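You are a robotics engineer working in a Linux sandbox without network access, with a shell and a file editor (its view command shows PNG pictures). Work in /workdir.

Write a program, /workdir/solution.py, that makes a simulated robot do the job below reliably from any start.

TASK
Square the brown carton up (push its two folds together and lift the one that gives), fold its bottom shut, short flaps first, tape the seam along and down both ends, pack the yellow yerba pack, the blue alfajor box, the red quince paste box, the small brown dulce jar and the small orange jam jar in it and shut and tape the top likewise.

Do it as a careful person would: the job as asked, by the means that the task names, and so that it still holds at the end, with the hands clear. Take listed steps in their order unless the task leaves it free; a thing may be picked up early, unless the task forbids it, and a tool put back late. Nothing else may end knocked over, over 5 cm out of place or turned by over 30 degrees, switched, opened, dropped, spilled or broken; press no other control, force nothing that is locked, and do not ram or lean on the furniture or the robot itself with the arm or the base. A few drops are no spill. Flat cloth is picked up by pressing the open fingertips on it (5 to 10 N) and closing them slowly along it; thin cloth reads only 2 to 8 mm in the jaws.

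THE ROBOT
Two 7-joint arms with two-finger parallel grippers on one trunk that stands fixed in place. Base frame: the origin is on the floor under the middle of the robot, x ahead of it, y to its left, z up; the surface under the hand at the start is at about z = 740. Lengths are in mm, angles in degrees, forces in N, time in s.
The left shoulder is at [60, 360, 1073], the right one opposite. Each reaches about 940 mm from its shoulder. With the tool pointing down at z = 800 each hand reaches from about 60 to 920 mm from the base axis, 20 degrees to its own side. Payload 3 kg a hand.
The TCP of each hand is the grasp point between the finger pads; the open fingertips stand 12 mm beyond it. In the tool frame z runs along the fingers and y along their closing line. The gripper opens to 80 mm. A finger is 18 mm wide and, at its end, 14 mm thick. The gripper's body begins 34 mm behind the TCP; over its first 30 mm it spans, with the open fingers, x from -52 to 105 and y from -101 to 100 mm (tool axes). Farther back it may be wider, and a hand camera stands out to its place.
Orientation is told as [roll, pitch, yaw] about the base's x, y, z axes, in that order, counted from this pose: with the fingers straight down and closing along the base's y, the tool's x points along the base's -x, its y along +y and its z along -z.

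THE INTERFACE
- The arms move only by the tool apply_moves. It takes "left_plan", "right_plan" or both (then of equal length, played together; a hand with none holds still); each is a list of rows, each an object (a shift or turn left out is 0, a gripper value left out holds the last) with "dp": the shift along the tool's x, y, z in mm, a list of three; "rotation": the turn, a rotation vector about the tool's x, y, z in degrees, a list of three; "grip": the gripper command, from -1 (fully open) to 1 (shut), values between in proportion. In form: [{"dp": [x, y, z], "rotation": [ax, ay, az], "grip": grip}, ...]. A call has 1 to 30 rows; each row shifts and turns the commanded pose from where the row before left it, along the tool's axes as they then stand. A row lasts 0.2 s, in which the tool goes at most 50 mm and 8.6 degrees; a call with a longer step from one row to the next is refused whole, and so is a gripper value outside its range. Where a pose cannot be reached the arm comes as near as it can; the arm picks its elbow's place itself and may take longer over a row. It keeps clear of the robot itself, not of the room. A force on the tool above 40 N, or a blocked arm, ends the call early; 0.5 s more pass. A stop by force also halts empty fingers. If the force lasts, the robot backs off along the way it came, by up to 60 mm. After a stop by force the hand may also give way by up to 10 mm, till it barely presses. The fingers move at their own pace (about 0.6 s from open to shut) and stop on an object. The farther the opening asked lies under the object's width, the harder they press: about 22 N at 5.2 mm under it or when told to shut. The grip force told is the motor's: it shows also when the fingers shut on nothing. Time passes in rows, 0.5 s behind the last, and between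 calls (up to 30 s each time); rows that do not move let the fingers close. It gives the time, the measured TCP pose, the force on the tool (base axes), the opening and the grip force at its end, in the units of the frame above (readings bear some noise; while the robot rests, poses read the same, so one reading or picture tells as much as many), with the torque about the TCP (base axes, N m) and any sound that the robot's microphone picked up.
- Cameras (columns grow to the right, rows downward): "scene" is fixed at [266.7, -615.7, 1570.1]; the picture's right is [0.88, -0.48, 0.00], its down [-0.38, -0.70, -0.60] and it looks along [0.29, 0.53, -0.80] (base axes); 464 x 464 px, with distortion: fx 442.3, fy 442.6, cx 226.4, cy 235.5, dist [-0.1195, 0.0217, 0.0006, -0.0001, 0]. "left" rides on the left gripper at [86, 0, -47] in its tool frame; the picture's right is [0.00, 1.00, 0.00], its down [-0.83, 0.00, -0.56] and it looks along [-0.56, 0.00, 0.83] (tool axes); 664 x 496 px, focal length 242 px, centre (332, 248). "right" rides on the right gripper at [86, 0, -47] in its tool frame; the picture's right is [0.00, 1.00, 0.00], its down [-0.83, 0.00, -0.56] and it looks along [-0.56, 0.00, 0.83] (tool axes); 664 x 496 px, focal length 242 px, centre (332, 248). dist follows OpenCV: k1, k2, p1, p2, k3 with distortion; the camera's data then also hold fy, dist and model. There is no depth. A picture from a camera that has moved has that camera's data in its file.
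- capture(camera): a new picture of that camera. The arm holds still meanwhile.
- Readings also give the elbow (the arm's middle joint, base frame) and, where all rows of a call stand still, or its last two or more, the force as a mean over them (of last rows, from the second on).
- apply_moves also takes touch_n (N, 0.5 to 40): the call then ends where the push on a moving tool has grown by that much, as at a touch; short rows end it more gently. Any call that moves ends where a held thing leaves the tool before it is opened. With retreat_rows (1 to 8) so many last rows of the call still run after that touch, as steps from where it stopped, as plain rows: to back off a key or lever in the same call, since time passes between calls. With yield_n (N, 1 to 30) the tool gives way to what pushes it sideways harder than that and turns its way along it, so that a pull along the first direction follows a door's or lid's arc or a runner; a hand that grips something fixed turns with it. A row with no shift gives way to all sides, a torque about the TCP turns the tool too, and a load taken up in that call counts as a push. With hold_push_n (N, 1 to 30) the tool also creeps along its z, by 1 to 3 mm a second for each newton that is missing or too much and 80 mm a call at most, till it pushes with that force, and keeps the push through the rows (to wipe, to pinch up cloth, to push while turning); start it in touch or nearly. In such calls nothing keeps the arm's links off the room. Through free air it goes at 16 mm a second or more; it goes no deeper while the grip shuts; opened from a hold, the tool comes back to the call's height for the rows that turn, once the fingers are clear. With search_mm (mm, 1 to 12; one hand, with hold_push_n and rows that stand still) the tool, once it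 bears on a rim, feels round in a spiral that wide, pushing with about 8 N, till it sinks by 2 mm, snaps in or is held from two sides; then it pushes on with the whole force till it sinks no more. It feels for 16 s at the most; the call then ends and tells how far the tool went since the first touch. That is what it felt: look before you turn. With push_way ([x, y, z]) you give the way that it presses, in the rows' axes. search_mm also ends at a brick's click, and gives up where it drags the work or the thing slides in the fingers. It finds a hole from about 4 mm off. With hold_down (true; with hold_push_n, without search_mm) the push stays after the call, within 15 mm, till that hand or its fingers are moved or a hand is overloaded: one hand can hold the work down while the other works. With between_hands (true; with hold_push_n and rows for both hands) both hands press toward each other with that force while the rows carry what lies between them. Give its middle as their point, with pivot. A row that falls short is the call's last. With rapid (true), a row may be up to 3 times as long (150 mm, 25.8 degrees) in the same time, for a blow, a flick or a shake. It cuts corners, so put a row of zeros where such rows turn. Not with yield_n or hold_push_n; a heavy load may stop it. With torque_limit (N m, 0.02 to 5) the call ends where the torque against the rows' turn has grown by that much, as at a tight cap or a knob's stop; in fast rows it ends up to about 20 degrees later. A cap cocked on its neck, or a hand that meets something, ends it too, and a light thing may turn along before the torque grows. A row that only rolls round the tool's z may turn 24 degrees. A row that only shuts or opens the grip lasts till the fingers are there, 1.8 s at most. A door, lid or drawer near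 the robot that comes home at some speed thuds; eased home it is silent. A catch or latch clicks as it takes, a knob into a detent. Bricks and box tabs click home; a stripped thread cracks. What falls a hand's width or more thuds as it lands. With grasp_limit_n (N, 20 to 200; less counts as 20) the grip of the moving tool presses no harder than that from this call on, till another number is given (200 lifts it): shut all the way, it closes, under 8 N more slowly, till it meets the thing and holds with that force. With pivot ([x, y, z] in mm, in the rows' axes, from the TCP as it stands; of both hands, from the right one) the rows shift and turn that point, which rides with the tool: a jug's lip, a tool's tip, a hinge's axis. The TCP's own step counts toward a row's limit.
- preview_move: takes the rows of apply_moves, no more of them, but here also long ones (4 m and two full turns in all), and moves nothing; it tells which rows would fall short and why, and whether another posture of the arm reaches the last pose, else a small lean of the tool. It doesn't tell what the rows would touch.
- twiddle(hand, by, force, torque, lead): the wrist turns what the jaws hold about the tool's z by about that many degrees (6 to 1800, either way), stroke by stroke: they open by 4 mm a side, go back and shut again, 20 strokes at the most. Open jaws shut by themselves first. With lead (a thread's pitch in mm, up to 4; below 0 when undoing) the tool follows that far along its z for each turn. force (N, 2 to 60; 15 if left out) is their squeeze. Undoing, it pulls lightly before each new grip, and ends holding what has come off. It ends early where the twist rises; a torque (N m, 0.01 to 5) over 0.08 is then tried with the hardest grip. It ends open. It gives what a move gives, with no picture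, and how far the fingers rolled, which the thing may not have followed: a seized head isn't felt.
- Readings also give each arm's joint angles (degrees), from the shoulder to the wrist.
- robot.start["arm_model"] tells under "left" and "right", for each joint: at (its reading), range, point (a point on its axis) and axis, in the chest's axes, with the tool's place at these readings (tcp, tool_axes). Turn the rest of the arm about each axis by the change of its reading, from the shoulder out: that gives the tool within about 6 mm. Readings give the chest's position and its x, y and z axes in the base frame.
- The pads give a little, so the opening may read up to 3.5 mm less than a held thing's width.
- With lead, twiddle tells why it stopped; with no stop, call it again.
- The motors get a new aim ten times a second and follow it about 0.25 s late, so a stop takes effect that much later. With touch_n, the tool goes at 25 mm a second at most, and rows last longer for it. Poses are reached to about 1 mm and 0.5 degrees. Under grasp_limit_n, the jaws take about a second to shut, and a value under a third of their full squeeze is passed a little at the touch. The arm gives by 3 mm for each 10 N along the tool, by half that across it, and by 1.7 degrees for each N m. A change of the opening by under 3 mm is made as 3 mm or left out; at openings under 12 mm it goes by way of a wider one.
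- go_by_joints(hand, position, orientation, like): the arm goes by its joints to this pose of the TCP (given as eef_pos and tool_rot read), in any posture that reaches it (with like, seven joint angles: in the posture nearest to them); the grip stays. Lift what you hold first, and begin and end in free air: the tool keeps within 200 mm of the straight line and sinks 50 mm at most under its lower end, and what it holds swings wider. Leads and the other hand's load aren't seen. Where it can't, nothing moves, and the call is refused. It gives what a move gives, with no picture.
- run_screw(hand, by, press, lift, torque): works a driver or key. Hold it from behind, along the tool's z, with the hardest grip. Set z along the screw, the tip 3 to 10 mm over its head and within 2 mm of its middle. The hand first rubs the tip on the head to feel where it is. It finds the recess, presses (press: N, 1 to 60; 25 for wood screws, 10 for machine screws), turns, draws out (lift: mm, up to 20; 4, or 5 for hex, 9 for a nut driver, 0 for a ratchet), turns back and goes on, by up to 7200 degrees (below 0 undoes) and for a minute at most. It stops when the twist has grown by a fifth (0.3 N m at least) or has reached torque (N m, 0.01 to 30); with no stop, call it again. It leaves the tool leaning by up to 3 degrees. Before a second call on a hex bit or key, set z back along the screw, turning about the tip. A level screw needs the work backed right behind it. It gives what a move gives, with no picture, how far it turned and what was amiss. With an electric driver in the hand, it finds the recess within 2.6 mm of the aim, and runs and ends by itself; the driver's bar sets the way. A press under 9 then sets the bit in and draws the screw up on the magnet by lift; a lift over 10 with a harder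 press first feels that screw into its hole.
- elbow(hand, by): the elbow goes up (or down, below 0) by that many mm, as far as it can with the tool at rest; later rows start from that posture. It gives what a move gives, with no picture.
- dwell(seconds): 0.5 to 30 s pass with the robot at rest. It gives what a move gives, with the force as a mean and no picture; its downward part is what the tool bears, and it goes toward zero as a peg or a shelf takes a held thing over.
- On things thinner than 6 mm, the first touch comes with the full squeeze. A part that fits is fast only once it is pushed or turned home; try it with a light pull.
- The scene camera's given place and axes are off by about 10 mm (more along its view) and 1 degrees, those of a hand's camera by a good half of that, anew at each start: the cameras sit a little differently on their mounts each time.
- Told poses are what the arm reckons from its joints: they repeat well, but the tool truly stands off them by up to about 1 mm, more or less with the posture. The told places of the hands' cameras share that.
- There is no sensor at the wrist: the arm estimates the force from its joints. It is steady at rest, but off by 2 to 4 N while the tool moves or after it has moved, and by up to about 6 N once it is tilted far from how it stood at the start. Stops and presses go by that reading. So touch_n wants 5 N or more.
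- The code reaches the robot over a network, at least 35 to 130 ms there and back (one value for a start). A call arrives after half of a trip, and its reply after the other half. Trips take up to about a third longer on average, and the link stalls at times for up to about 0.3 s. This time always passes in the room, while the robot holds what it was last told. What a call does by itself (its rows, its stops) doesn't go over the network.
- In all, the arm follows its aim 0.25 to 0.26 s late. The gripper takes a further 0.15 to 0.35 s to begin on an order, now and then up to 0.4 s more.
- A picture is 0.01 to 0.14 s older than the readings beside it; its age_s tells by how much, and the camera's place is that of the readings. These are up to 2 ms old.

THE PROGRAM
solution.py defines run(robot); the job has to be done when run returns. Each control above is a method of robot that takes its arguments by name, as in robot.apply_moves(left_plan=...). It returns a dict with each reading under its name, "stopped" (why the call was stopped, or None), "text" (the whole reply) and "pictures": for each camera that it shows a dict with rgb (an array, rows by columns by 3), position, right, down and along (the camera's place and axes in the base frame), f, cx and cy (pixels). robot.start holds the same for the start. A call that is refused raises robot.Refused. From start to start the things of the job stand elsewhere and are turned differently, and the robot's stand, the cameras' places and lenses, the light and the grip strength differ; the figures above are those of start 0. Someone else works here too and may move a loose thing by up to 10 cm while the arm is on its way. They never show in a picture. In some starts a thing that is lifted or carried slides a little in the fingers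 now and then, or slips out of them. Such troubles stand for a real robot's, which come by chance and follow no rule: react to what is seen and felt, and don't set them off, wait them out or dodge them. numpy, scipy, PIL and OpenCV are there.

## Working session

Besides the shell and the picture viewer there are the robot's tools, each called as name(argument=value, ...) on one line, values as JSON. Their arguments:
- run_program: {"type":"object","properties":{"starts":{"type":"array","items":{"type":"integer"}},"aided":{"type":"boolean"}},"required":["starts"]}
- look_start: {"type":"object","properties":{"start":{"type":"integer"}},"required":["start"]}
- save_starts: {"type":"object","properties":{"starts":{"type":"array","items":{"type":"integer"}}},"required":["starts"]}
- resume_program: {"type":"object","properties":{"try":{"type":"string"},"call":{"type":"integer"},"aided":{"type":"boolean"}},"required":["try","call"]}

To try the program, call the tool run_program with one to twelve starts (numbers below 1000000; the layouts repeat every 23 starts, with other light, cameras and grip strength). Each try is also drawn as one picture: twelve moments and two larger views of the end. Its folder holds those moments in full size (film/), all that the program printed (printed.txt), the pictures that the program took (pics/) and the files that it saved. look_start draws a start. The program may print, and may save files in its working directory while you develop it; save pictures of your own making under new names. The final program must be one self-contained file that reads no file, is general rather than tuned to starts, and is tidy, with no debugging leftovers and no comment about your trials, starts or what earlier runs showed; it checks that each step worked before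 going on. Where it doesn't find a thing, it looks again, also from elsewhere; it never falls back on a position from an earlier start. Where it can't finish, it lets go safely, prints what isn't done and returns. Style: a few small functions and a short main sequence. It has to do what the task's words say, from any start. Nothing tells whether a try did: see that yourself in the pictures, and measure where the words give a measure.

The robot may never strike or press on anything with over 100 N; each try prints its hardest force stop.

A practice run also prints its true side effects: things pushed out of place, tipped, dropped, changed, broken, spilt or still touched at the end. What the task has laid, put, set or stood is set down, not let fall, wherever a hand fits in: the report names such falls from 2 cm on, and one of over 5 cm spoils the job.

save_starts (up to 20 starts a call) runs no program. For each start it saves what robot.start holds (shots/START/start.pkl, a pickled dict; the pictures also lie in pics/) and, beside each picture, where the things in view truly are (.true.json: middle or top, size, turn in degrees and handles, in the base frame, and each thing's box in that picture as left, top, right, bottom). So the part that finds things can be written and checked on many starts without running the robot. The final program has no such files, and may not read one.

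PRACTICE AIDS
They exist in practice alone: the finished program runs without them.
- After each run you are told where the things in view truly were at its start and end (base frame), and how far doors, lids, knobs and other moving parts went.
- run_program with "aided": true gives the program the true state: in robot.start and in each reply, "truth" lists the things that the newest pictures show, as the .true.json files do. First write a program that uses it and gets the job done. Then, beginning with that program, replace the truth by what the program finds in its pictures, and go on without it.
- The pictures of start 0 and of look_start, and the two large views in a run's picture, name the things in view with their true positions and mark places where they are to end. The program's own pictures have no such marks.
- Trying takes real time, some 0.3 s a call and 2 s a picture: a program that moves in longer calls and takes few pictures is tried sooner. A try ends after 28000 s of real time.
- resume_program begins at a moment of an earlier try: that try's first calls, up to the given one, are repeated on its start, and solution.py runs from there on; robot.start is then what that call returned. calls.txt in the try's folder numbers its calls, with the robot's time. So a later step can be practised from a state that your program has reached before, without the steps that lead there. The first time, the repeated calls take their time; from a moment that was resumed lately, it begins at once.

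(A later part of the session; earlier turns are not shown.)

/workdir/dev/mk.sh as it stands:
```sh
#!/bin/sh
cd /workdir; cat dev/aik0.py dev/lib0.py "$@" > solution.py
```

```bash
cd /workdir/dev; ls -la . src; cat src/mk.sh; cat src/a_base.py
```

```text
.:
total 11052
drwxr-xr-x 3 agent agent    4096 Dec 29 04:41 .
drwxr-xr-x 8 agent agent    4096 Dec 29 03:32 ..
-rw-r--r-- 1 agent agent 1987205 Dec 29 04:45 a.png
-rw-r--r-- 1 agent agent    2202 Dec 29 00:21 aik.py
-rw-r--r-- 1 agent agent    1865 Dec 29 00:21 aik0.py
-rw-r--r-- 1 agent agent 1547193 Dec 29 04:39 b.png
-rw-r--r-- 1 agent agent    1645 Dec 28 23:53 cam.py
-rw-r--r-- 1 agent agent     959 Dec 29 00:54 clamp0.py
-rw-r--r-- 1 agent agent     720 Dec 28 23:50 e1.py
-rw-r--r-- 1 agent agent    1057 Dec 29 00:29 e10.py
-rw-r--r-- 1 agent agent    2743 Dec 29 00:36 e11.py
-rw-r--r-- 1 agent agent    1661 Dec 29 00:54 e12.py
-rw-r--r-- 1 agent agent    1638 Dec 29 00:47 e13.py
-rw-r--r-- 1 agent agent    1538 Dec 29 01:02 e14.py
-rw-r--r-- 1 agent agent    1149 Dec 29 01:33 e15.py
-rw-r--r-- 1 agent agent    2257 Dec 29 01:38 e16.py
-rw-r--r-- 1 agent agent     790 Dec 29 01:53 e17.py
-rw-r--r-- 1 agent agent     478 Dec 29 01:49 e18.py
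-rw-r--r-- 1 agent agent     909 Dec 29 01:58 e19.py
-rw-r--r-- 1 agent agent    1122 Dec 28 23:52 e2.py
-rw-r--r-- 1 agent agent     386 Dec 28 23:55 e3.py
-rw-r--r-- 1 agent agent    1285 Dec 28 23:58 e4.py
-rw-r--r-- 1 agent agent    1837 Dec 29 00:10 e5.py
-rw-r--r-- 1 agent agent    1226 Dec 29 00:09 e6.py
-rw-r--r-- 1 agent agent    1314 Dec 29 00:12 e7.py
-rw-r--r-- 1 agent agent    1483 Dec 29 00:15 e8.py
-rw-r--r-- 1 agent agent    1983 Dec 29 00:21 e9.py
-rw-r--r-- 1 agent agent    1308 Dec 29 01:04 flap0.py
-rw-r--r-- 1 agent agent     422 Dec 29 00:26 gun0.py
-rw-r--r-- 1 agent agent     879 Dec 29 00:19 k1.py
-rw-r--r-- 1 agent agent    1795 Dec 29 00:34 k2.py
-rw-r--r-- 1 agent agent     560 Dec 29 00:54 k3.py
-rw-r--r-- 1 agent agent     534 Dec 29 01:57 k4.py
-rw-r--r-- 1 agent agent     899 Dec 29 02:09 k5.py
-rw-r--r-- 1 agent agent    1790 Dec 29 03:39 k6.py
-rw-r--r-- 1 agent agent    1074 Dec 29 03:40 k7.py
-rw-r--r-- 1 agent agent    1938 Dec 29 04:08 k8.py
-rw-r--r-- 1 agent agent     895 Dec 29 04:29 k9.py
-rw-r--r-- 1 agent agent    2456 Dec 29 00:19 kin.py
-rw-r--r-- 1 agent agent    1906 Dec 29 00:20 lay.py
-rw-r--r-- 1 agent agent    6461 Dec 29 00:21 lib0.py
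-rw-r--r-- 1 agent agent 4043762 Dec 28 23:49 m0.png
-rw-r--r-- 1 agent agent 3500079 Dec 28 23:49 m1.png
-rwxr-xr-x 1 agent agent      70 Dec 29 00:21 mk.sh
-rw-r--r-- 1 agent agent     430 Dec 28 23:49 mont.py
-rw-r--r-- 1 agent agent    5437 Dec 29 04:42 mounts034.pkl
-rw-r--r-- 1 agent agent    1346 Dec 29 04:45 p0.py
-rw-r--r-- 1 agent agent     254 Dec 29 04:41 p1.py
-rw-r--r-- 1 agent agent    1001 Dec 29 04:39 p2.py
-rw-r--r-- 1 agent agent    2667 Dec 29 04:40 p3.py
-rw-r--r-- 1 agent agent    1587 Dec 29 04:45 p4.py
-rw-r--r-- 1 agent agent     707 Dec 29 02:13 s1.py
drwxr-xr-x 2 agent agent    4096 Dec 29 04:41 src
-rw-r--r-- 1 agent agent     811 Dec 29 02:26 t.py
-rw-r--r-- 1 agent agent     682 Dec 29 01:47 tape0.py
-rw-r--r-- 1 agent agent     751 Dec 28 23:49 tr.py
-rwxr-xr-x 1 agent agent     930 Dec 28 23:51 v.py
-rw-r--r-- 1 agent agent       1 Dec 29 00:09 variant.txt

src:
total 152
drwxr-xr-x 2 agent agent  4096 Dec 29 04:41 .
drwxr-xr-x 3 agent agent  4096 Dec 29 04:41 ..
-rw-r--r-- 1 agent agent 15217 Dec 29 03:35 a_base.py
-rw-r--r-- 1 agent agent 10219 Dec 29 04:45 b_cam.py
-rw-r--r-- 1 agent agent  2090 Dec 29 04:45 c_things.py
-rw-r--r-- 1 agent agent  2067 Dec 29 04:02 e20a.py
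-rw-r--r-- 1 agent agent  1564 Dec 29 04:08 e20b.py
-rw-r--r-- 1 agent agent  1204 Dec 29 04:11 e20c.py
-rw-r--r-- 1 agent agent  1134 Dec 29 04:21 e20d.py
-rw-r--r-- 1 agent agent   993 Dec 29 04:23 e20e.py
-rw-r--r-- 1 agent agent  1331 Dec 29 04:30 e20f.py
-rw-r--r-- 1 agent agent   977 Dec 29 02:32 e21a.py
-rw-r--r-- 1 agent agent   718 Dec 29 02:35 e21b.py
-rw-r--r-- 1 agent agent   313 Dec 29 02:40 e21c.py
-rw-r--r-- 1 agent agent   951 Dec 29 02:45 e21d.py
-rw-r--r-- 1 agent agent   770 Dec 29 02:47 e21e.py
-rw-r--r-- 1 agent agent  1009 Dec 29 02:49 e21f.py
-rw-r--r-- 1 agent agent   199 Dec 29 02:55 e21g.py
-rw-r--r-- 1 agent agent   639 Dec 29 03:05 e21h.py
-rw-r--r-- 1 agent agent  2148 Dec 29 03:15 e21i.py
-rw-r--r-- 1 agent agent  2819 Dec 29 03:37 e21j.py
-rw-r--r-- 1 agent agent  2779 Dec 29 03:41 e21k.py
-rw-r--r-- 1 agent agent  1643 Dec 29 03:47 e22a.py
-rw-r--r-- 1 agent agent  1270 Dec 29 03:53 e22b.py
-rwxr-xr-x 1 agent agent    75 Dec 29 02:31 mk.sh
-rw-r--r-- 1 agent agent  1022 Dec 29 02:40 t_clamp.py
-rw-r--r-- 1 agent agent  1087 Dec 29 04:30 t_gun.py
-rw-r--r-- 1 agent agent  5144 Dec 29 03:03 t_pack.py
-rw-r--r-- 1 agent agent  1395 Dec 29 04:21 t_square.py
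-rw-r--r-- 1 agent agent  2093 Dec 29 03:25 t_tape.py
-rw-r--r-- 1 agent agent  1329 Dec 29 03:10 t_top.py
-rw-r--r-- 1 agent agent  2182 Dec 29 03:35 x_dev.py
#!/bin/bash
cd /workdir/dev/src; cat a_base.py "$@" > /workdir/solution.py
import cv2
import numpy as np
from scipy.optimize import least_squares
from scipy.spatial.transform import Rotation

HANDS = ('left', 'right')


class Trouble(Exception):
    """A step did not work."""


# ---------------------------------------------------------------- poses (4 x 4, mm and degrees)

def shift(x=0.0, y=0.0, z=0.0):
    pose = np.eye(4)
    pose[:3, 3] = x, y, z
    return pose


def spin(vector):
    pose = np.eye(4)
    pose[:3, :3] = Rotation.from_rotvec(vector, degrees=True).as_matrix()
    return pose


def rx(a): return spin([a, 0, 0])
def ry(a): return spin([0, a, 0])
def rz(a): return spin([0, 0, a])
def sin(a): return np.sin(np.radians(a))
def cos(a): return np.cos(np.radians(a))
def inv(pose): return np.linalg.inv(pose)
def norm(v): return np.linalg.norm(v, axis=-1)
def unit(v): return v / norm(v)[..., None]
def dot(a, b): return (a * b).sum(-1)
def wrap(a, period=360): return (a + period / 2) % period - period / 2
def heading(pose): return np.degrees(np.arctan2(pose[1, 0], pose[0, 0]))
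def rotvec(pose): return Rotation.from_matrix(pose[:3, :3]).as_rotvec(degrees=True)
def apply(pose, points): return np.asarray(points, float) @ pose[:3, :3].T + pose[:3, 3]
def place(x, y, z, yaw): return shift(x, y, z) @ rz(yaw)


DOWN = ry(180)                      # fingers down, closing along y, camera towards -x
MIRROR = np.diag([1.0, -1.0, 1.0, 1.0])


def blend(a, b, f):
    pose = a @ spin(f * rotvec(inv(a) @ b))
    pose[:3, 3] = a[:3, 3] + f * (b[:3, 3] - a[:3, 3])
    return pose


def refine(plan, step, turn):
    """Splits the legs of a plan {hand: poses} evenly, for all its hands alike."""
    out = {hand: [poses[0]] for hand, poses in plan.items()}
    for k in range(1, len(next(iter(plan.values())))):
        legs = [inv(poses[k - 1]) @ poses[k] for poses in plan.values()]
        n = int(max(max(norm(leg[:3, 3]) / step, norm(rotvec(leg)) / turn) for leg in legs)) + 1
        for hand, poses in plan.items():
            out[hand] += [blend(poses[k - 1], poses[k], i / n) for i in range(1, n + 1)]
    return out


def pair(frames, poses):
    """The left hand takes these poses in these frames, the right one their mirror images."""
    frames = frames if isinstance(frames, list) else [frames] * len(poses)
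    return {'left': [f @ p for f, p in zip(frames, poses)],
            'right': [f @ MIRROR @ p @ MIRROR for f, p in zip(frames, poses)]}


def part(plan, start, stop=None):
    return {hand: poses[start:stop] for hand, poses in plan.items()}


# ---------------------------------------------------------------- the arms

SHOULDER = np.array([60.0, -360.0, 1073.0])         # of the right arm; the left is its mirror image
LOW = np.array([-164, -99, -164, 6, -164, -33, -209.0])
HIGH = np.array([164, 99, 164, 174, 164, 179, 119.0])
HAND_BALLS = np.array([[0, y, z, 24] for y in (-78, -39, 0, 39, 78) for z in (-57, -85)]
                      + [[0, y, -8, 18] for y in (-40, 0, 40)]
                      + [[86, 0, -70, 21], [50, 0, -88, 14], [-35, 0, -62, 18], [44, -44, -125, 30],
                         [0, 0, -135, 45], [0, 0, -170, 46], [0, 0, -207, 50]], float)


def sided(hand, pose):
    return MIRROR @ pose @ MIRROR if hand == 'left' else pose


def links(hand, q):
    """Elbows, wrists and tool poses for rows of joint angles."""
    def turned(axes, angles): return Rotation.from_euler(axes, angles, degrees=True).as_matrix()
    upper = turned('ZYZ', q[:, :3])
    elbow = SHOULDER + upper @ [82.5, 0, 316]
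    fore = upper @ turned('Y', q[:, 3:4])
    wrist = elbow + fore @ [-82.5, 0, 384]
    head = fore @ turned('ZY', q[:, 4:6])
    tool = np.tile(np.eye(4), (len(q), 1, 1))
    tool[:, :3, :3], tool[:, :3, 3] = head @ turned('Z', q[:, 6:]), wrist + head @ [-88, 0, 207]
    side = [1, -1, 1] if hand == 'left' else 1
    return elbow * side, wrist * side, sided(hand, tool)


def postures(hand, pose):
    """The joint angles that reach a pose, for many values of the last joint."""
    def angle(a, b, axis): return np.degrees(np.arctan2(dot(np.cross(a, b), axis), dot(a, b)))
    x, y, z, p = sided(hand, pose)[:3].T
    q7 = np.arange(LOW[6] + 1, HIGH[6], 4.0)
    offset = np.outer(cos(q7), x) - np.outer(sin(q7), y)
    a6 = np.cross(z, offset)
    reach = p - 207 * z + 88 * offset - SHOULDER
    r, upper, fore = norm(reach), np.hypot(316, 82.5), np.hypot(384, 82.5)
    bend1, bend2 = np.arctan2(82.5, 316), np.arctan2(82.5, 384)
    found = []
    with np.errstate(invalid='ignore'):
        q4 = 180 + np.degrees(bend1 + bend2 - np.arccos((upper ** 2 + fore ** 2 - r ** 2) / (2 * upper * fore)))
        along = unit(reach - a6 * dot(reach, a6)[:, None])
        c = np.cos(np.arccos((fore ** 2 + r ** 2 - upper ** 2) / (2 * fore * r)) + bend2) * r / dot(reach, along)
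        for sign in (1, -1):
            a5 = along * c[:, None] + sign * np.cross(a6, along) * np.sqrt(1 - c * c)[:, None]
            a4 = unit(np.cross(reach, a5))
            a3 = a5 * cos(q4)[:, None] - np.cross(a4, a5) * sin(q4)[:, None]
            for front in (1, -1):
                q1 = np.degrees(np.arctan2(front * a3[:, 1], front * a3[:, 0]))
                a2 = np.column_stack([-sin(q1), cos(q1), 0 * q1])
                found.append(np.column_stack([q1, front * np.degrees(np.arccos(a3[:, 2])), angle(a2, a4, a3), q4,
                                              angle(a4, a6, a5), angle(a5, z[None], a6), q7]))
        q = np.vstack(found)
        return q[((q > LOW) & (q < HIGH)).all(1) & (np.abs(q[:, 0]) < 115)]


def balls(hand, q, load=()):
    """Balls that cover an arm, its hand and the load: centres (rows of q, balls, 3) and radii."""
    elbow, wrist, tool = links(hand, q)
    local = np.vstack([HAND_BALLS, *load])
    on_hand = np.einsum('nij,bj->nbi', tool[:, :3, :3], local[:, :3]) + tool[:, None, :3, 3]
    on_arm = np.stack([wrist + (elbow - wrist) * f for f in np.linspace(0, 1, 6)], 1)
    return np.concatenate([on_hand, on_arm], 1), np.concatenate([local[:, 3], np.full(6, 70.0)])


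def block(pose, xs, ys, zs, pad=0):
    """An obstacle: a box in the given frame, padded all round."""
    low, high = np.array([xs, ys, zs], float).T
    return inv(pose @ shift(*(low + high) / 2)), (high - low) / 2, pad


def clearance(points, radii, blocks):
    """The least gap between each row of balls and the obstacles."""
    gap = np.full(points.shape[:-2], 1e3)
    for to_local, half, pad in blocks:
        d = np.abs(apply(to_local, points)) - half
        gap = np.minimum(gap, (norm(np.maximum(d, 0)) + np.minimum(d.max(-1), 0) - radii - pad).min(-1))
    return gap


BODY = [block(np.eye(4), (-200, 130), (-250, 250), (0, 1100)), block(np.eye(4), (-200, 140), (-450, 450), (0, 950)),
        *(block(np.eye(4), (60, 60), (y, y), (740, 1073), 120) for y in (-360, 360))]


def best_chain(hand, poses, blocks, load=(), near=None):
    """The postures along a path that keep farthest from joint limits and obstacles: (margin, postures)."""
    rows = []
    for pose in refine({hand: poses}, 90, 15)[hand]:
        q = postures(hand, pose)
        if not len(q):
            return -99, None
        points, radii = balls(hand, q, load)
        arm = clearance(points[:, -6:], radii[-6:], blocks + BODY)
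        merit = np.minimum.reduce([np.minimum(q - LOW, HIGH - q).min(1), q[:, 3] - 35, arm, (points[:, -1, 2] - 1000) / 4])
        state = np.column_stack([q[:, 3:], points[:, -1] / 4])
        cost = 0.02 * np.abs(q[:, :3]).sum(1) + (1400 - points[:, -1, 2]) / 60 - 0.1 * merit
        if rows:
            _, last, last_merit, last_cost, _ = rows[-1]
            jump = np.abs(state[:, None] - last[None]).max(2)
            through = np.where(jump < 30, np.minimum(last_merit[None], merit[:, None]), -99)
            total = last_cost[None] + cost[:, None] + 0.1 * jump
            back = (np.minimum(through, 25) - 0.02 * total).argmax(1)
            merit, cost = through[np.arange(len(q)), back], total[np.arange(len(q)), back]
        else:
            back = np.zeros(len(q), int)
            cost = cost + (0 if near is None else 0.2 * np.abs(q - near).max(1))
        rows.append((q, state, merit, cost, back))
    k = (np.minimum(rows[-1][2], 25) - 0.02 * rows[-1][3]).argmax()
    margin, chain = rows[-1][2][k], []
    for q, _, _, _, back in rows[::-1]:
        chain.insert(0, q[k])
        k = back[k]
    return margin, np.array(chain)


def hand_gap(poses, blocks, load=()):
    local = np.vstack([HAND_BALLS, *load])
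    return clearance(np.array([apply(p, local[:, :3]) for p in poses]), local[:, 3], blocks).min()


class Rig:
    """The robot: readings, straight moves, planned travel and pictures."""

    def __init__(self, robot):
        self.robot = robot
        self.load = {hand: () for hand in HANDS}
        self.mount = {hand: np.eye(4) for hand in HANDS}
        self.read(robot.start)
        self.aim = dict(self.pose)

    def read(self, reply):
        self.reply = reply
        self.pose = {hand: shift(*reply[hand + '_eef_pos']) @ rz(yaw) @ ry(pitch) @ rx(roll) @ DOWN
                     for hand in HANDS for roll, pitch, yaw in [reply[hand + '_tool_rot']]}
        self.q, self.force, self.opening = ({hand: np.array(reply[f'{hand}_{key}'], float) for hand in HANDS}
                                            for key in ('joint angles', 'wrist_force', 'opening'))
        return reply

    def move(self, plan, step=40, turn=7, **options):
        """Follows {hand: poses} in straight legs. Returns what was heard; a touch (touch_n) ends it early."""
        path = refine({hand: [self.aim[hand], *poses] for hand, poses in plan.items()}, step, turn)
        heard = ''
        for k in range(0, len(next(iter(path.values()))) - 1, 30):
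            rows = {}
            for hand, poses in part(path, k, k + 31).items():
                legs = [inv(a) @ b for a, b in zip(poses, poses[1:])]
                rows[hand + '_plan'] = [{'dp': leg[:3, 3].tolist(), 'rotation': rotvec(leg).tolist()} for leg in legs]
                self.aim[hand] = poses[-1]
            reply = self.read(self.robot.apply_moves(**rows, **options))
            heard += ''.join(line for line in reply['text'].splitlines() if line.startswith('heard'))
            errors = [inv(self.aim[hand]) @ self.pose[hand] for hand in plan]
            if reply['stopped'] or any(norm(e[:3, 3]) > 18 or norm(rotvec(e)) > 8 for e in errors):
                self.aim.update({hand: self.pose[hand] for hand in plan})
                if 'touch_n' in options and reply['stopped']:
                    break
                raise Trouble(reply['stopped'] or 'an arm fell short of its aim')
        return heard

    def nudge(self, hands, offset, **options):
        """Shifts hands along the base's axes."""
        return self.move({hand: [shift(*offset) @ self.aim[hand]] for hand in hands}, **options)

    def grip(self, hands, opening, limit=200):
        rows = {hand + '_plan': [{'grip': float(np.clip(1 - opening / 40, -1, 1))}] for hand in hands}
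        self.read(self.robot.apply_moves(**rows, grasp_limit_n=limit))

    def rest(self, seconds):
        self.read(self.robot.dwell(seconds=seconds))

    def gaps(self, hand, q, blocks):
        """The least gaps to the obstacles and to the other arm, for rows of joint angles."""
        other = HANDS[hand == 'left']
        points, radii = balls(hand, q, self.load[hand])
        others, sizes = balls(other, self.q[other][None], self.load[other])
        upper = np.linspace(sided(other, shift(*SHOULDER))[:3, 3], others[0, -1], 5)
        between = norm(points[:, :, None] - np.vstack([others[0], upper])) - radii[:, None] - np.append(sizes, [75] * 5)
        return clearance(points, radii, blocks + BODY), between.min((1, 2))

    def route(self, hand, goal, blocks, apart):
        """Joint angles along a free way to the goal, if there is one: two trees grow towards each other."""
        start, rng = self.q[hand], np.random.default_rng(apart)
        ends = list(zip((start, goal), *self.gaps(hand, np.array([start, goal]), blocks)))

        def advance(a, b):
            way = np.linspace(a, b, int(np.abs(b - a).max() / 2.5) + 2)
            need = np.min([np.array(gaps)[:, None] - 3 + np.abs(way - end).max(1) / 2 for end, *gaps in ends], 0)
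            free = (np.array(self.gaps(hand, way, blocks)) > np.minimum(need, [[35], [apart]])).all(0)
            return b if free.all() else way[max(free.argmin() - 2, 0)]

        trees = [[start]], [[goal]]
        for attempt in range(1500):
            target = start + (goal - start) * rng.random() + rng.normal(0, min(attempt, 10 + attempt / 20), 7)
            target = np.clip(target, LOW + 8, HIGH - 8)
            for tree in trees[::-1] if attempt % 2 else trees:
                path = tree[norm(np.array([p[-1] for p in tree]) - target).argmin()]
                target = advance(path[-1], target)
                tree.append(path + [target])
            if norm(trees[0][-1][-1] - trees[1][-1][-1]) == 0:
                stops, way = trees[0][-1][1:] + trees[1][-1][-2::-1], [start]
                while stops:
                    k = max([0] + [k for k, stop in enumerate(stops) if advance(way[-1], stop) is stop])
                    way += list(np.linspace(way[-1], stops[k], int(np.abs(stops[k] - way[-1]).max() / 35) + 2)[1:])
                    stops = stops[k + 1:]
                return way[1:]
        return []

    def travel(self, hand, poses, blocks, work=None):
        """Goes round the obstacles to the first pose, in a posture from which the others can be followed."""
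        outward = np.array([0, 40 if hand == 'left' else -40, 15])
        for apart in (70, 95, 120):
            for _ in range(4):
                if self.gaps(hand, self.q[hand][None], [])[1] < apart:
                    self.nudge([hand], outward)
            for k in range(7):
                margin, chain = best_chain(hand, [shift(*k * outward) @ poses[0], *poses],
                                           blocks if work is None else work, self.load[hand], self.q[hand])
                if margin < -5:
                    raise Trouble(f'a place is out of the {hand} arm\'s reach')
                if self.gaps(hand, chain[:1], [])[1] > apart:
                    break
            way = self.route(hand, chain[0], blocks, apart)
            if way and all(self.hop(hand, q) for q in way):
                return self.move({hand: poses[:1]})
        raise Trouble(f'the {hand} arm finds no free way')

    def hop(self, hand, q):
        pose = links(hand, q[None])[2][0]
        r = (pose @ DOWN)[:3, :3]
        yaw = np.degrees(np.arctan2(r[1, 0], r[0, 0]))
        r = rz(-yaw)[:3, :3] @ r
        angles = [np.degrees(np.arctan2(-r[1, 2], r[1, 1])), np.degrees(np.arctan2(-r[2, 0], r[0, 0])), yaw]
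        try:
            reply = self.read(self.robot.go_by_joints(hand=hand, position=pose[:3, 3].tolist(),
                                                      orientation=[float(a) for a in angles], like=q.tolist()))
        except self.robot.Refused:
            return False
        self.aim[hand] = self.pose[hand] if reply['stopped'] else pose
        if reply['stopped']:
            raise Trouble(reply['stopped'])
        return True
```

```bash
cd /workdir/dev; cat src/b_cam.py src/c_things.py
```

```text
# ---------------------------------------------------------------- pictures

TABLE = 740.0
UNSEEN = 0.4                        # the likeness given to what a picture does not show
# hue, saturation and least brightness, once the table's colour is balanced
COLOURS = {'card': (25, 39, 0.38, 0.65, 0.1), 'tape': (23, 37, 0.65, 1.1, 0.15), 'red': (-15, 14, 0.35, 1.1, 0.12),
           'orange': (16, 28, 0.55, 1.1, 0.38), 'yellow': (41, 75, 0.45, 1.1, 0.12), 'green': (72, 160, 0.1, 0.6, 0.08),
           'blue': (185, 240, 0.14, 1.1, 0.1), 'white': (-999, 999, -1, 0.225, 0.45), 'pale': (20, 90, -1, 0.6, 0.35)}


def box(xs, ys, zs):
    return np.array([(x, y, z) for x in xs for y in ys for z in zs], float)


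def drum(x, y, radius, zs):
    return np.array([(x + radius * cos(a), y + radius * sin(a), z) for a in range(0, 360, 15) for z in zs])


def pick(image, spots, outside=UNSEEN):
    """The image's values at these pixel positions."""
    flat = spots.reshape(-1, 2).astype(np.float32)
    rows = np.resize(flat, (len(flat) // 1000 + 1, 1000, 2))
    values = cv2.remap(image, rows, None, cv2.INTER_LINEAR, borderValue=outside)
    return values.reshape(-1, *image.shape[2:])[:len(flat)].reshape(spots.shape[:-1] + image.shape[2:])


class Camera:
    """What is known about a hand camera: the error of its mount and its colour balance."""

    def __init__(self):
        self.mount, self.gain = np.eye(4), np.ones(3)


class View:
    """A picture from a hand camera."""

    def __init__(self, camera, picture):
        self.camera, self.rgb = camera, np.asarray(picture['rgb'], np.uint8)
        self.focal, self.centre = picture['f'], np.array([picture['cx'], picture['cy']]) - 0.5
        self.told = shift(*picture['position'])
        self.told[:3, :3] = np.column_stack([picture['right'], picture['down'], picture['along']])
        self.smooth = cv2.GaussianBlur(self.rgb.astype(np.float32) / 255, (0, 0), 0.8)
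        self.hidden = np.zeros(self.rgb.shape[:2], np.uint8)

    @property
    def pose(self):
        return self.told @ self.camera.mount

    def project(self, points):
        pose = self.pose
        p = (points - pose[:3, 3]) @ pose[:3, :3]
        return self.centre + self.focal * p[..., :2] / np.maximum(p[..., 2:], 5)

    def cover(self, parts):
        """The pixels that these convex parts cover."""
        mask = np.zeros_like(self.hidden)
        for points in parts:
            cv2.fillConvexPoly(mask, cv2.convexHull((8 * self.project(points)).clip(-1e5, 1e5).astype(np.int32)), 1, shift=3)
        return mask

    def likeness(self, colour):
        """How much each pixel has this colour, from 0 to 1."""
        hue, saturation, value = cv2.split(cv2.cvtColor(self.smooth * self.camera.gain.astype(np.float32), cv2.COLOR_RGB2HSV))
        hue, (h0, h1, s0, s1, v0) = wrap(hue - 120) + 120, COLOURS[colour]
        margin = np.minimum.reduce([(hue - h0) / 4, (h1 - hue) / 4, (saturation - s0) / 0.06, (s1 - saturation) / 0.06,
                                    (value - v0) / 0.08])
        return np.where(self.hidden, UNSEEN, np.clip(0.5 + margin, 0, 1)).astype(np.float32)

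    def features(self):
        keys, codes = cv2.SIFT_create(1500, contrastThreshold=0.015, enable_precise_upscale=True).detectAndCompute(
            cv2.cvtColor(self.rgb, cv2.COLOR_RGB2GRAY), 1 - self.hidden)
        spots = (np.array([k.pt for k in keys]) - self.centre) / self.focal
        return np.column_stack([spots, np.ones(len(spots))]), np.sqrt(codes / codes.sum(1, keepdims=True))


def ray_miss(a, rays_a, b, rays_b):
    """By how much (about pixels) the rays of two cameras miss each other."""
    between = inv(a) @ b
    essential = np.cross(between[:3, 3], between[:3, :3].T).T
    line_a, line_b = rays_b @ essential.T, rays_a @ essential
    return 240 * dot(rays_a, line_a) / np.hypot(norm(line_a[..., :2]), norm(line_b[..., :2]))


def calibrate(views, cameras):
    """Finds how the cameras really sit, from spots that the views share, and balances their colours on the table."""
    def residuals(x):
        for camera, error in zip(cameras, x.reshape(-1, 6)):
            camera.mount = shift(*error[:3]) @ spin(error[3:] / 10)
        return np.concatenate([ray_miss(a.pose, p, b.pose, q) for a, p, b, q in matches] + [x / 15])

    found, x = [view.features() for view in views], np.zeros(6 * len(cameras))
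    for gate, scale in ((14, 2), (4, 0.7), (1.5, 0.4)):
        matches = []
        for i, j in zip(*np.triu_indices(len(views), 1)):
            (p, codes_p), (q, codes_q) = found[i], found[j]
            unlike = np.sqrt(np.maximum(2 - 2 * codes_p @ codes_q.T, 0))
            unlike[np.abs(ray_miss(views[i].pose, p[:, None], views[j].pose, q[None])) > gate] = 2
            best, (first, second) = unlike.argmin(1), np.partition(unlike, 1, 1)[:, :2].T
            good = (first < 0.45) & (first < 0.75 * second) & (unlike.argmin(0)[best] == np.arange(len(p)))
            matches.append((views[i], p[good], views[j], q[best[good]]))
        x = least_squares(residuals, x, loss='cauchy', f_scale=scale).x
    residuals(x)
    top = box(range(300, 1000, 10), range(-750, 350, 10), [TABLE])
    for camera in cameras:
        rgb = np.vstack([pick(view.smooth, view.project(top), 0) for view in views if view.camera is camera])
        rgb = rgb[(rgb.min(1) > 0.25) & (rgb.max(1) < 0.94)]
        tint = rgb / rgb[:, 1:2]
        camera.gain = [1.1, 1, 0.8] / np.median(tint[(np.abs(tint - [1.1, 1, 0.8]) < 0.1).all(1)], 0)


def search(views, maps, parts, starts):
    """The place (x, y, yaw) near one of the starts where the parts cover most of their colour, and their rims least."""
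    def merit(places):
        turned = (points[:, 0] + 1j * points[:, 1]) * np.exp(1j * np.radians(places[..., 2:]))
        turned += places[..., :1] + 1j * places[..., 1:2]
        placed = np.stack(np.broadcast_arrays(turned.real, turned.imag, points[:, 2] + TABLE), -1)
        return sum(pick(likeness, view.project(placed)) for view, likeness in zip(views, maps)) @ weights

    rng, inner, outer = np.random.default_rng(0), [], []
    for points in parts:
        middle, (a, b) = points.mean(0), rng.choice(points, (2, 120 // len(parts)))
        inner += list(middle + 0.9 * (a + (b - a) * rng.random((len(a), 1)) - middle))
        upper = points[points[:, 2] >= middle[2]]
        outer += list(upper + 9 * unit((upper - middle) * [1, 1, 0]))
    points = np.array(inner + outer)
    weights = np.array([1 / len(inner)] * len(inner) + [-0.3 / len(outer)] * len(outer))
    best = starts[np.argsort(-merit(starts))[:24]]
    for size in 0.7 ** np.arange(9):
        trials = best[:, None] + size * rng.normal(0, (25, 25, 15), (len(best), 24, 3)) * (np.arange(24) > 0)[:, None]
        best = trials[np.arange(len(best)), merit(trials).argmax(1)]
    return best[merit(best).argmax()]


def outline(view, likeness, parts, reach):
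    """Spots along the parts' outline: their two corners, share and normal, and where the picture has that edge."""
    rows, first = [], 0
    for points in parts:
        uv = view.project(points)
        hull = cv2.convexHull(uv.astype(np.float32), returnPoints=False).ravel()
        for i, j in zip(hull, np.roll(hull, -1)):
            n = min(int(norm(uv[j] - uv[i]) / 5) + 1, 40)
            rows += [(first + i, first + j, (k + 0.5) / n) for k in range(n) if norm(uv[j] - uv[i]) > 0.5]
        first += len(points)
    (i, j), share, corners = np.array(rows)[:, :2].T.astype(int), np.array(rows)[:, 2:], np.vstack(parts)
    spots = view.project(corners[i] + (corners[j] - corners[i]) * share)
    normal = unit(view.project(corners[j]) - view.project(corners[i]))[:, ::-1] * [1, -1]
    steps = np.arange(-reach - 2, reach + 2.1, 0.25)
    line = spots[:, None] + steps[:, None] * normal[:, None]
    free = (pick(view.cover(parts), spots + 3 * normal, 1) == 0) & (pick(view.hidden, line, 1).max(1) == 0)
    colour, rgb = pick(likeness, line), pick(view.smooth, line)
    drop = colour[:, :-16] - colour[:, 16:]
    best = (drop * norm(rgb[:, 11:-5] - rgb[:, 5:-11])).argmax(1)
    offset = np.where(drop[np.arange(len(best)), best] > 0.35, steps[best + 8], np.nan)
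    return [a[free] for a in (i, j, share, normal, dot(spots, normal) + offset)]


def fit(views, maps, model, state):
    """Fits a model's place (x, y, yaw) and shape to its outline. Also gives the share of the outline that agrees."""
    def parts(x): return [apply(place(*x[:2], TABLE, x[2]), points) for points in model(*x[3:])]

    def misses(x):
        corners = np.vstack(parts(x))
        return np.concatenate([dot(view.project(corners[i] + (corners[j] - corners[i]) * share), normal) - edge
                               for view, (i, j, share, normal, edge) in zip(views, outlines)])

    for reach, scale in ((12, 3), (8, 1.5), (4, 0.8), (3, 0.6)):
        outlines, start = [outline(view, likeness, parts(state), reach) for view, likeness in zip(views, maps)], state
        state = least_squares(lambda x: np.append(np.nan_to_num(misses(x)), (x - start) / 8), start, loss='cauchy', f_scale=scale).x
    return state, (np.abs(misses(state)) < 2).sum() / max(len(misses(state)), 30)


def locate(views, colour, model, guess, area=None, shape=()):
    """Finds a thing near the guessed pose or, given an area's (x, y), anywhere: pose, shape and how well it fits."""
    maps, parts, rng = [view.likeness(colour) for view in views], model(*shape), np.random.default_rng(0)
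    if area is None:
        starts = [*guess[:2, 3], heading(guess)] + rng.normal(0, (30, 30, 10), (200, 3))
    else:
        middle = np.vstack(parts).mean(0)
        chance = sum(pick(likeness, view.project(np.insert(area, 2, TABLE + middle[2], 1))) for view, likeness in zip(views, maps))
        yaws = heading(guess) + rng.uniform(-90, 90, 2500)
        spots = rng.choice(area, 2500, p=chance.astype(float) ** 6 / (chance.astype(float) ** 6).sum())
        starts = np.column_stack([spots - np.outer(cos(yaws), middle[:2]) - np.outer(sin(yaws), [-middle[1], middle[0]]), yaws])
    state, quality = fit(views, maps, model, np.append(search(views, maps, parts, starts), shape))
    return place(*state[:2], TABLE, state[2]), state[3:], quality


# ---------------------------------------------------------------- the things, as convex parts above the table

GOODS = {'yerba pack': ('yellow', 115, 55, 60), 'alfajor box': ('blue', 110, 52, 52), 'quince box': ('red', 75, 32, 45),
         'dulce jar': ('white', 51, 51, 68), 'jam jar': ('orange', 51, 51, 68)}
TRAY_FLOOR = 5


def good_parts(length, width, height):
    top = TRAY_FLOOR + height
    if length == width:
        return [drum(0, 0, width / 2, (top - 10, top))]
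    return [box((-length / 2, length / 2), (-width / 2, width / 2), (TRAY_FLOOR, top))]


def tube_parts(angle):
    """The carton on a long wall, opened by the angle; y points to the fold that stays down, x to the top flaps."""
    def walls(half, inset):
        rise = shift(0, -160 * cos(angle), 160 * sin(angle))
        frames = ((shift(0, 120, 3.5) @ rx(180), 240), (shift(0, -120, 3.5) @ rx(180 - angle), 160),
                  (rise @ shift(0, -120, 3.5), 240), (rise @ shift(0, 120, 3.5) @ rx(-angle), 160))
        return np.vstack([apply(frame, box((-half, half), (inset, length - inset), (0, 3.5))) for frame, length in frames])
    return [walls(130.5, 3), walls(50.5, 0)]


# colour, the parts that have it, and the boxes (pose, xs, ys, zs) that the arms keep clear of
THINGS = {'leaflet': ('white', [apply(ry(36), box((0, 2), (-210, 210), (0, 328)))], [(ry(36), (0, 60), (-210, 210), (0, 328))]),
          'gun': ('red', [box((-153, -27), (-26, -8), (18, 40)), drum(35, 9, 37, (57, 58))],
                  [(np.eye(4), (-153, -20), (-30, -4), (0, 45)), (np.eye(4), (-19, 89), (-45, 63), (0, 58)),
                   (np.eye(4), (80, 153), (-63, 10), (0, 58))]),
          **{name: (colour, good_parts(length, width, height),
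                    [(np.eye(4), (-length / 2, length / 2), (-width / 2, width / 2), (0, TRAY_FLOOR + height))])
             for name, (colour, length, width, height) in GOODS.items()},
          'tray': ('green', [np.vstack([drum(x, y, 15, (0, 12)) for x in (-85, 85) for y in (-135, 135)])],
                   [(np.eye(4), (-100, 100), (-150, 150), (0, 13))])}
```

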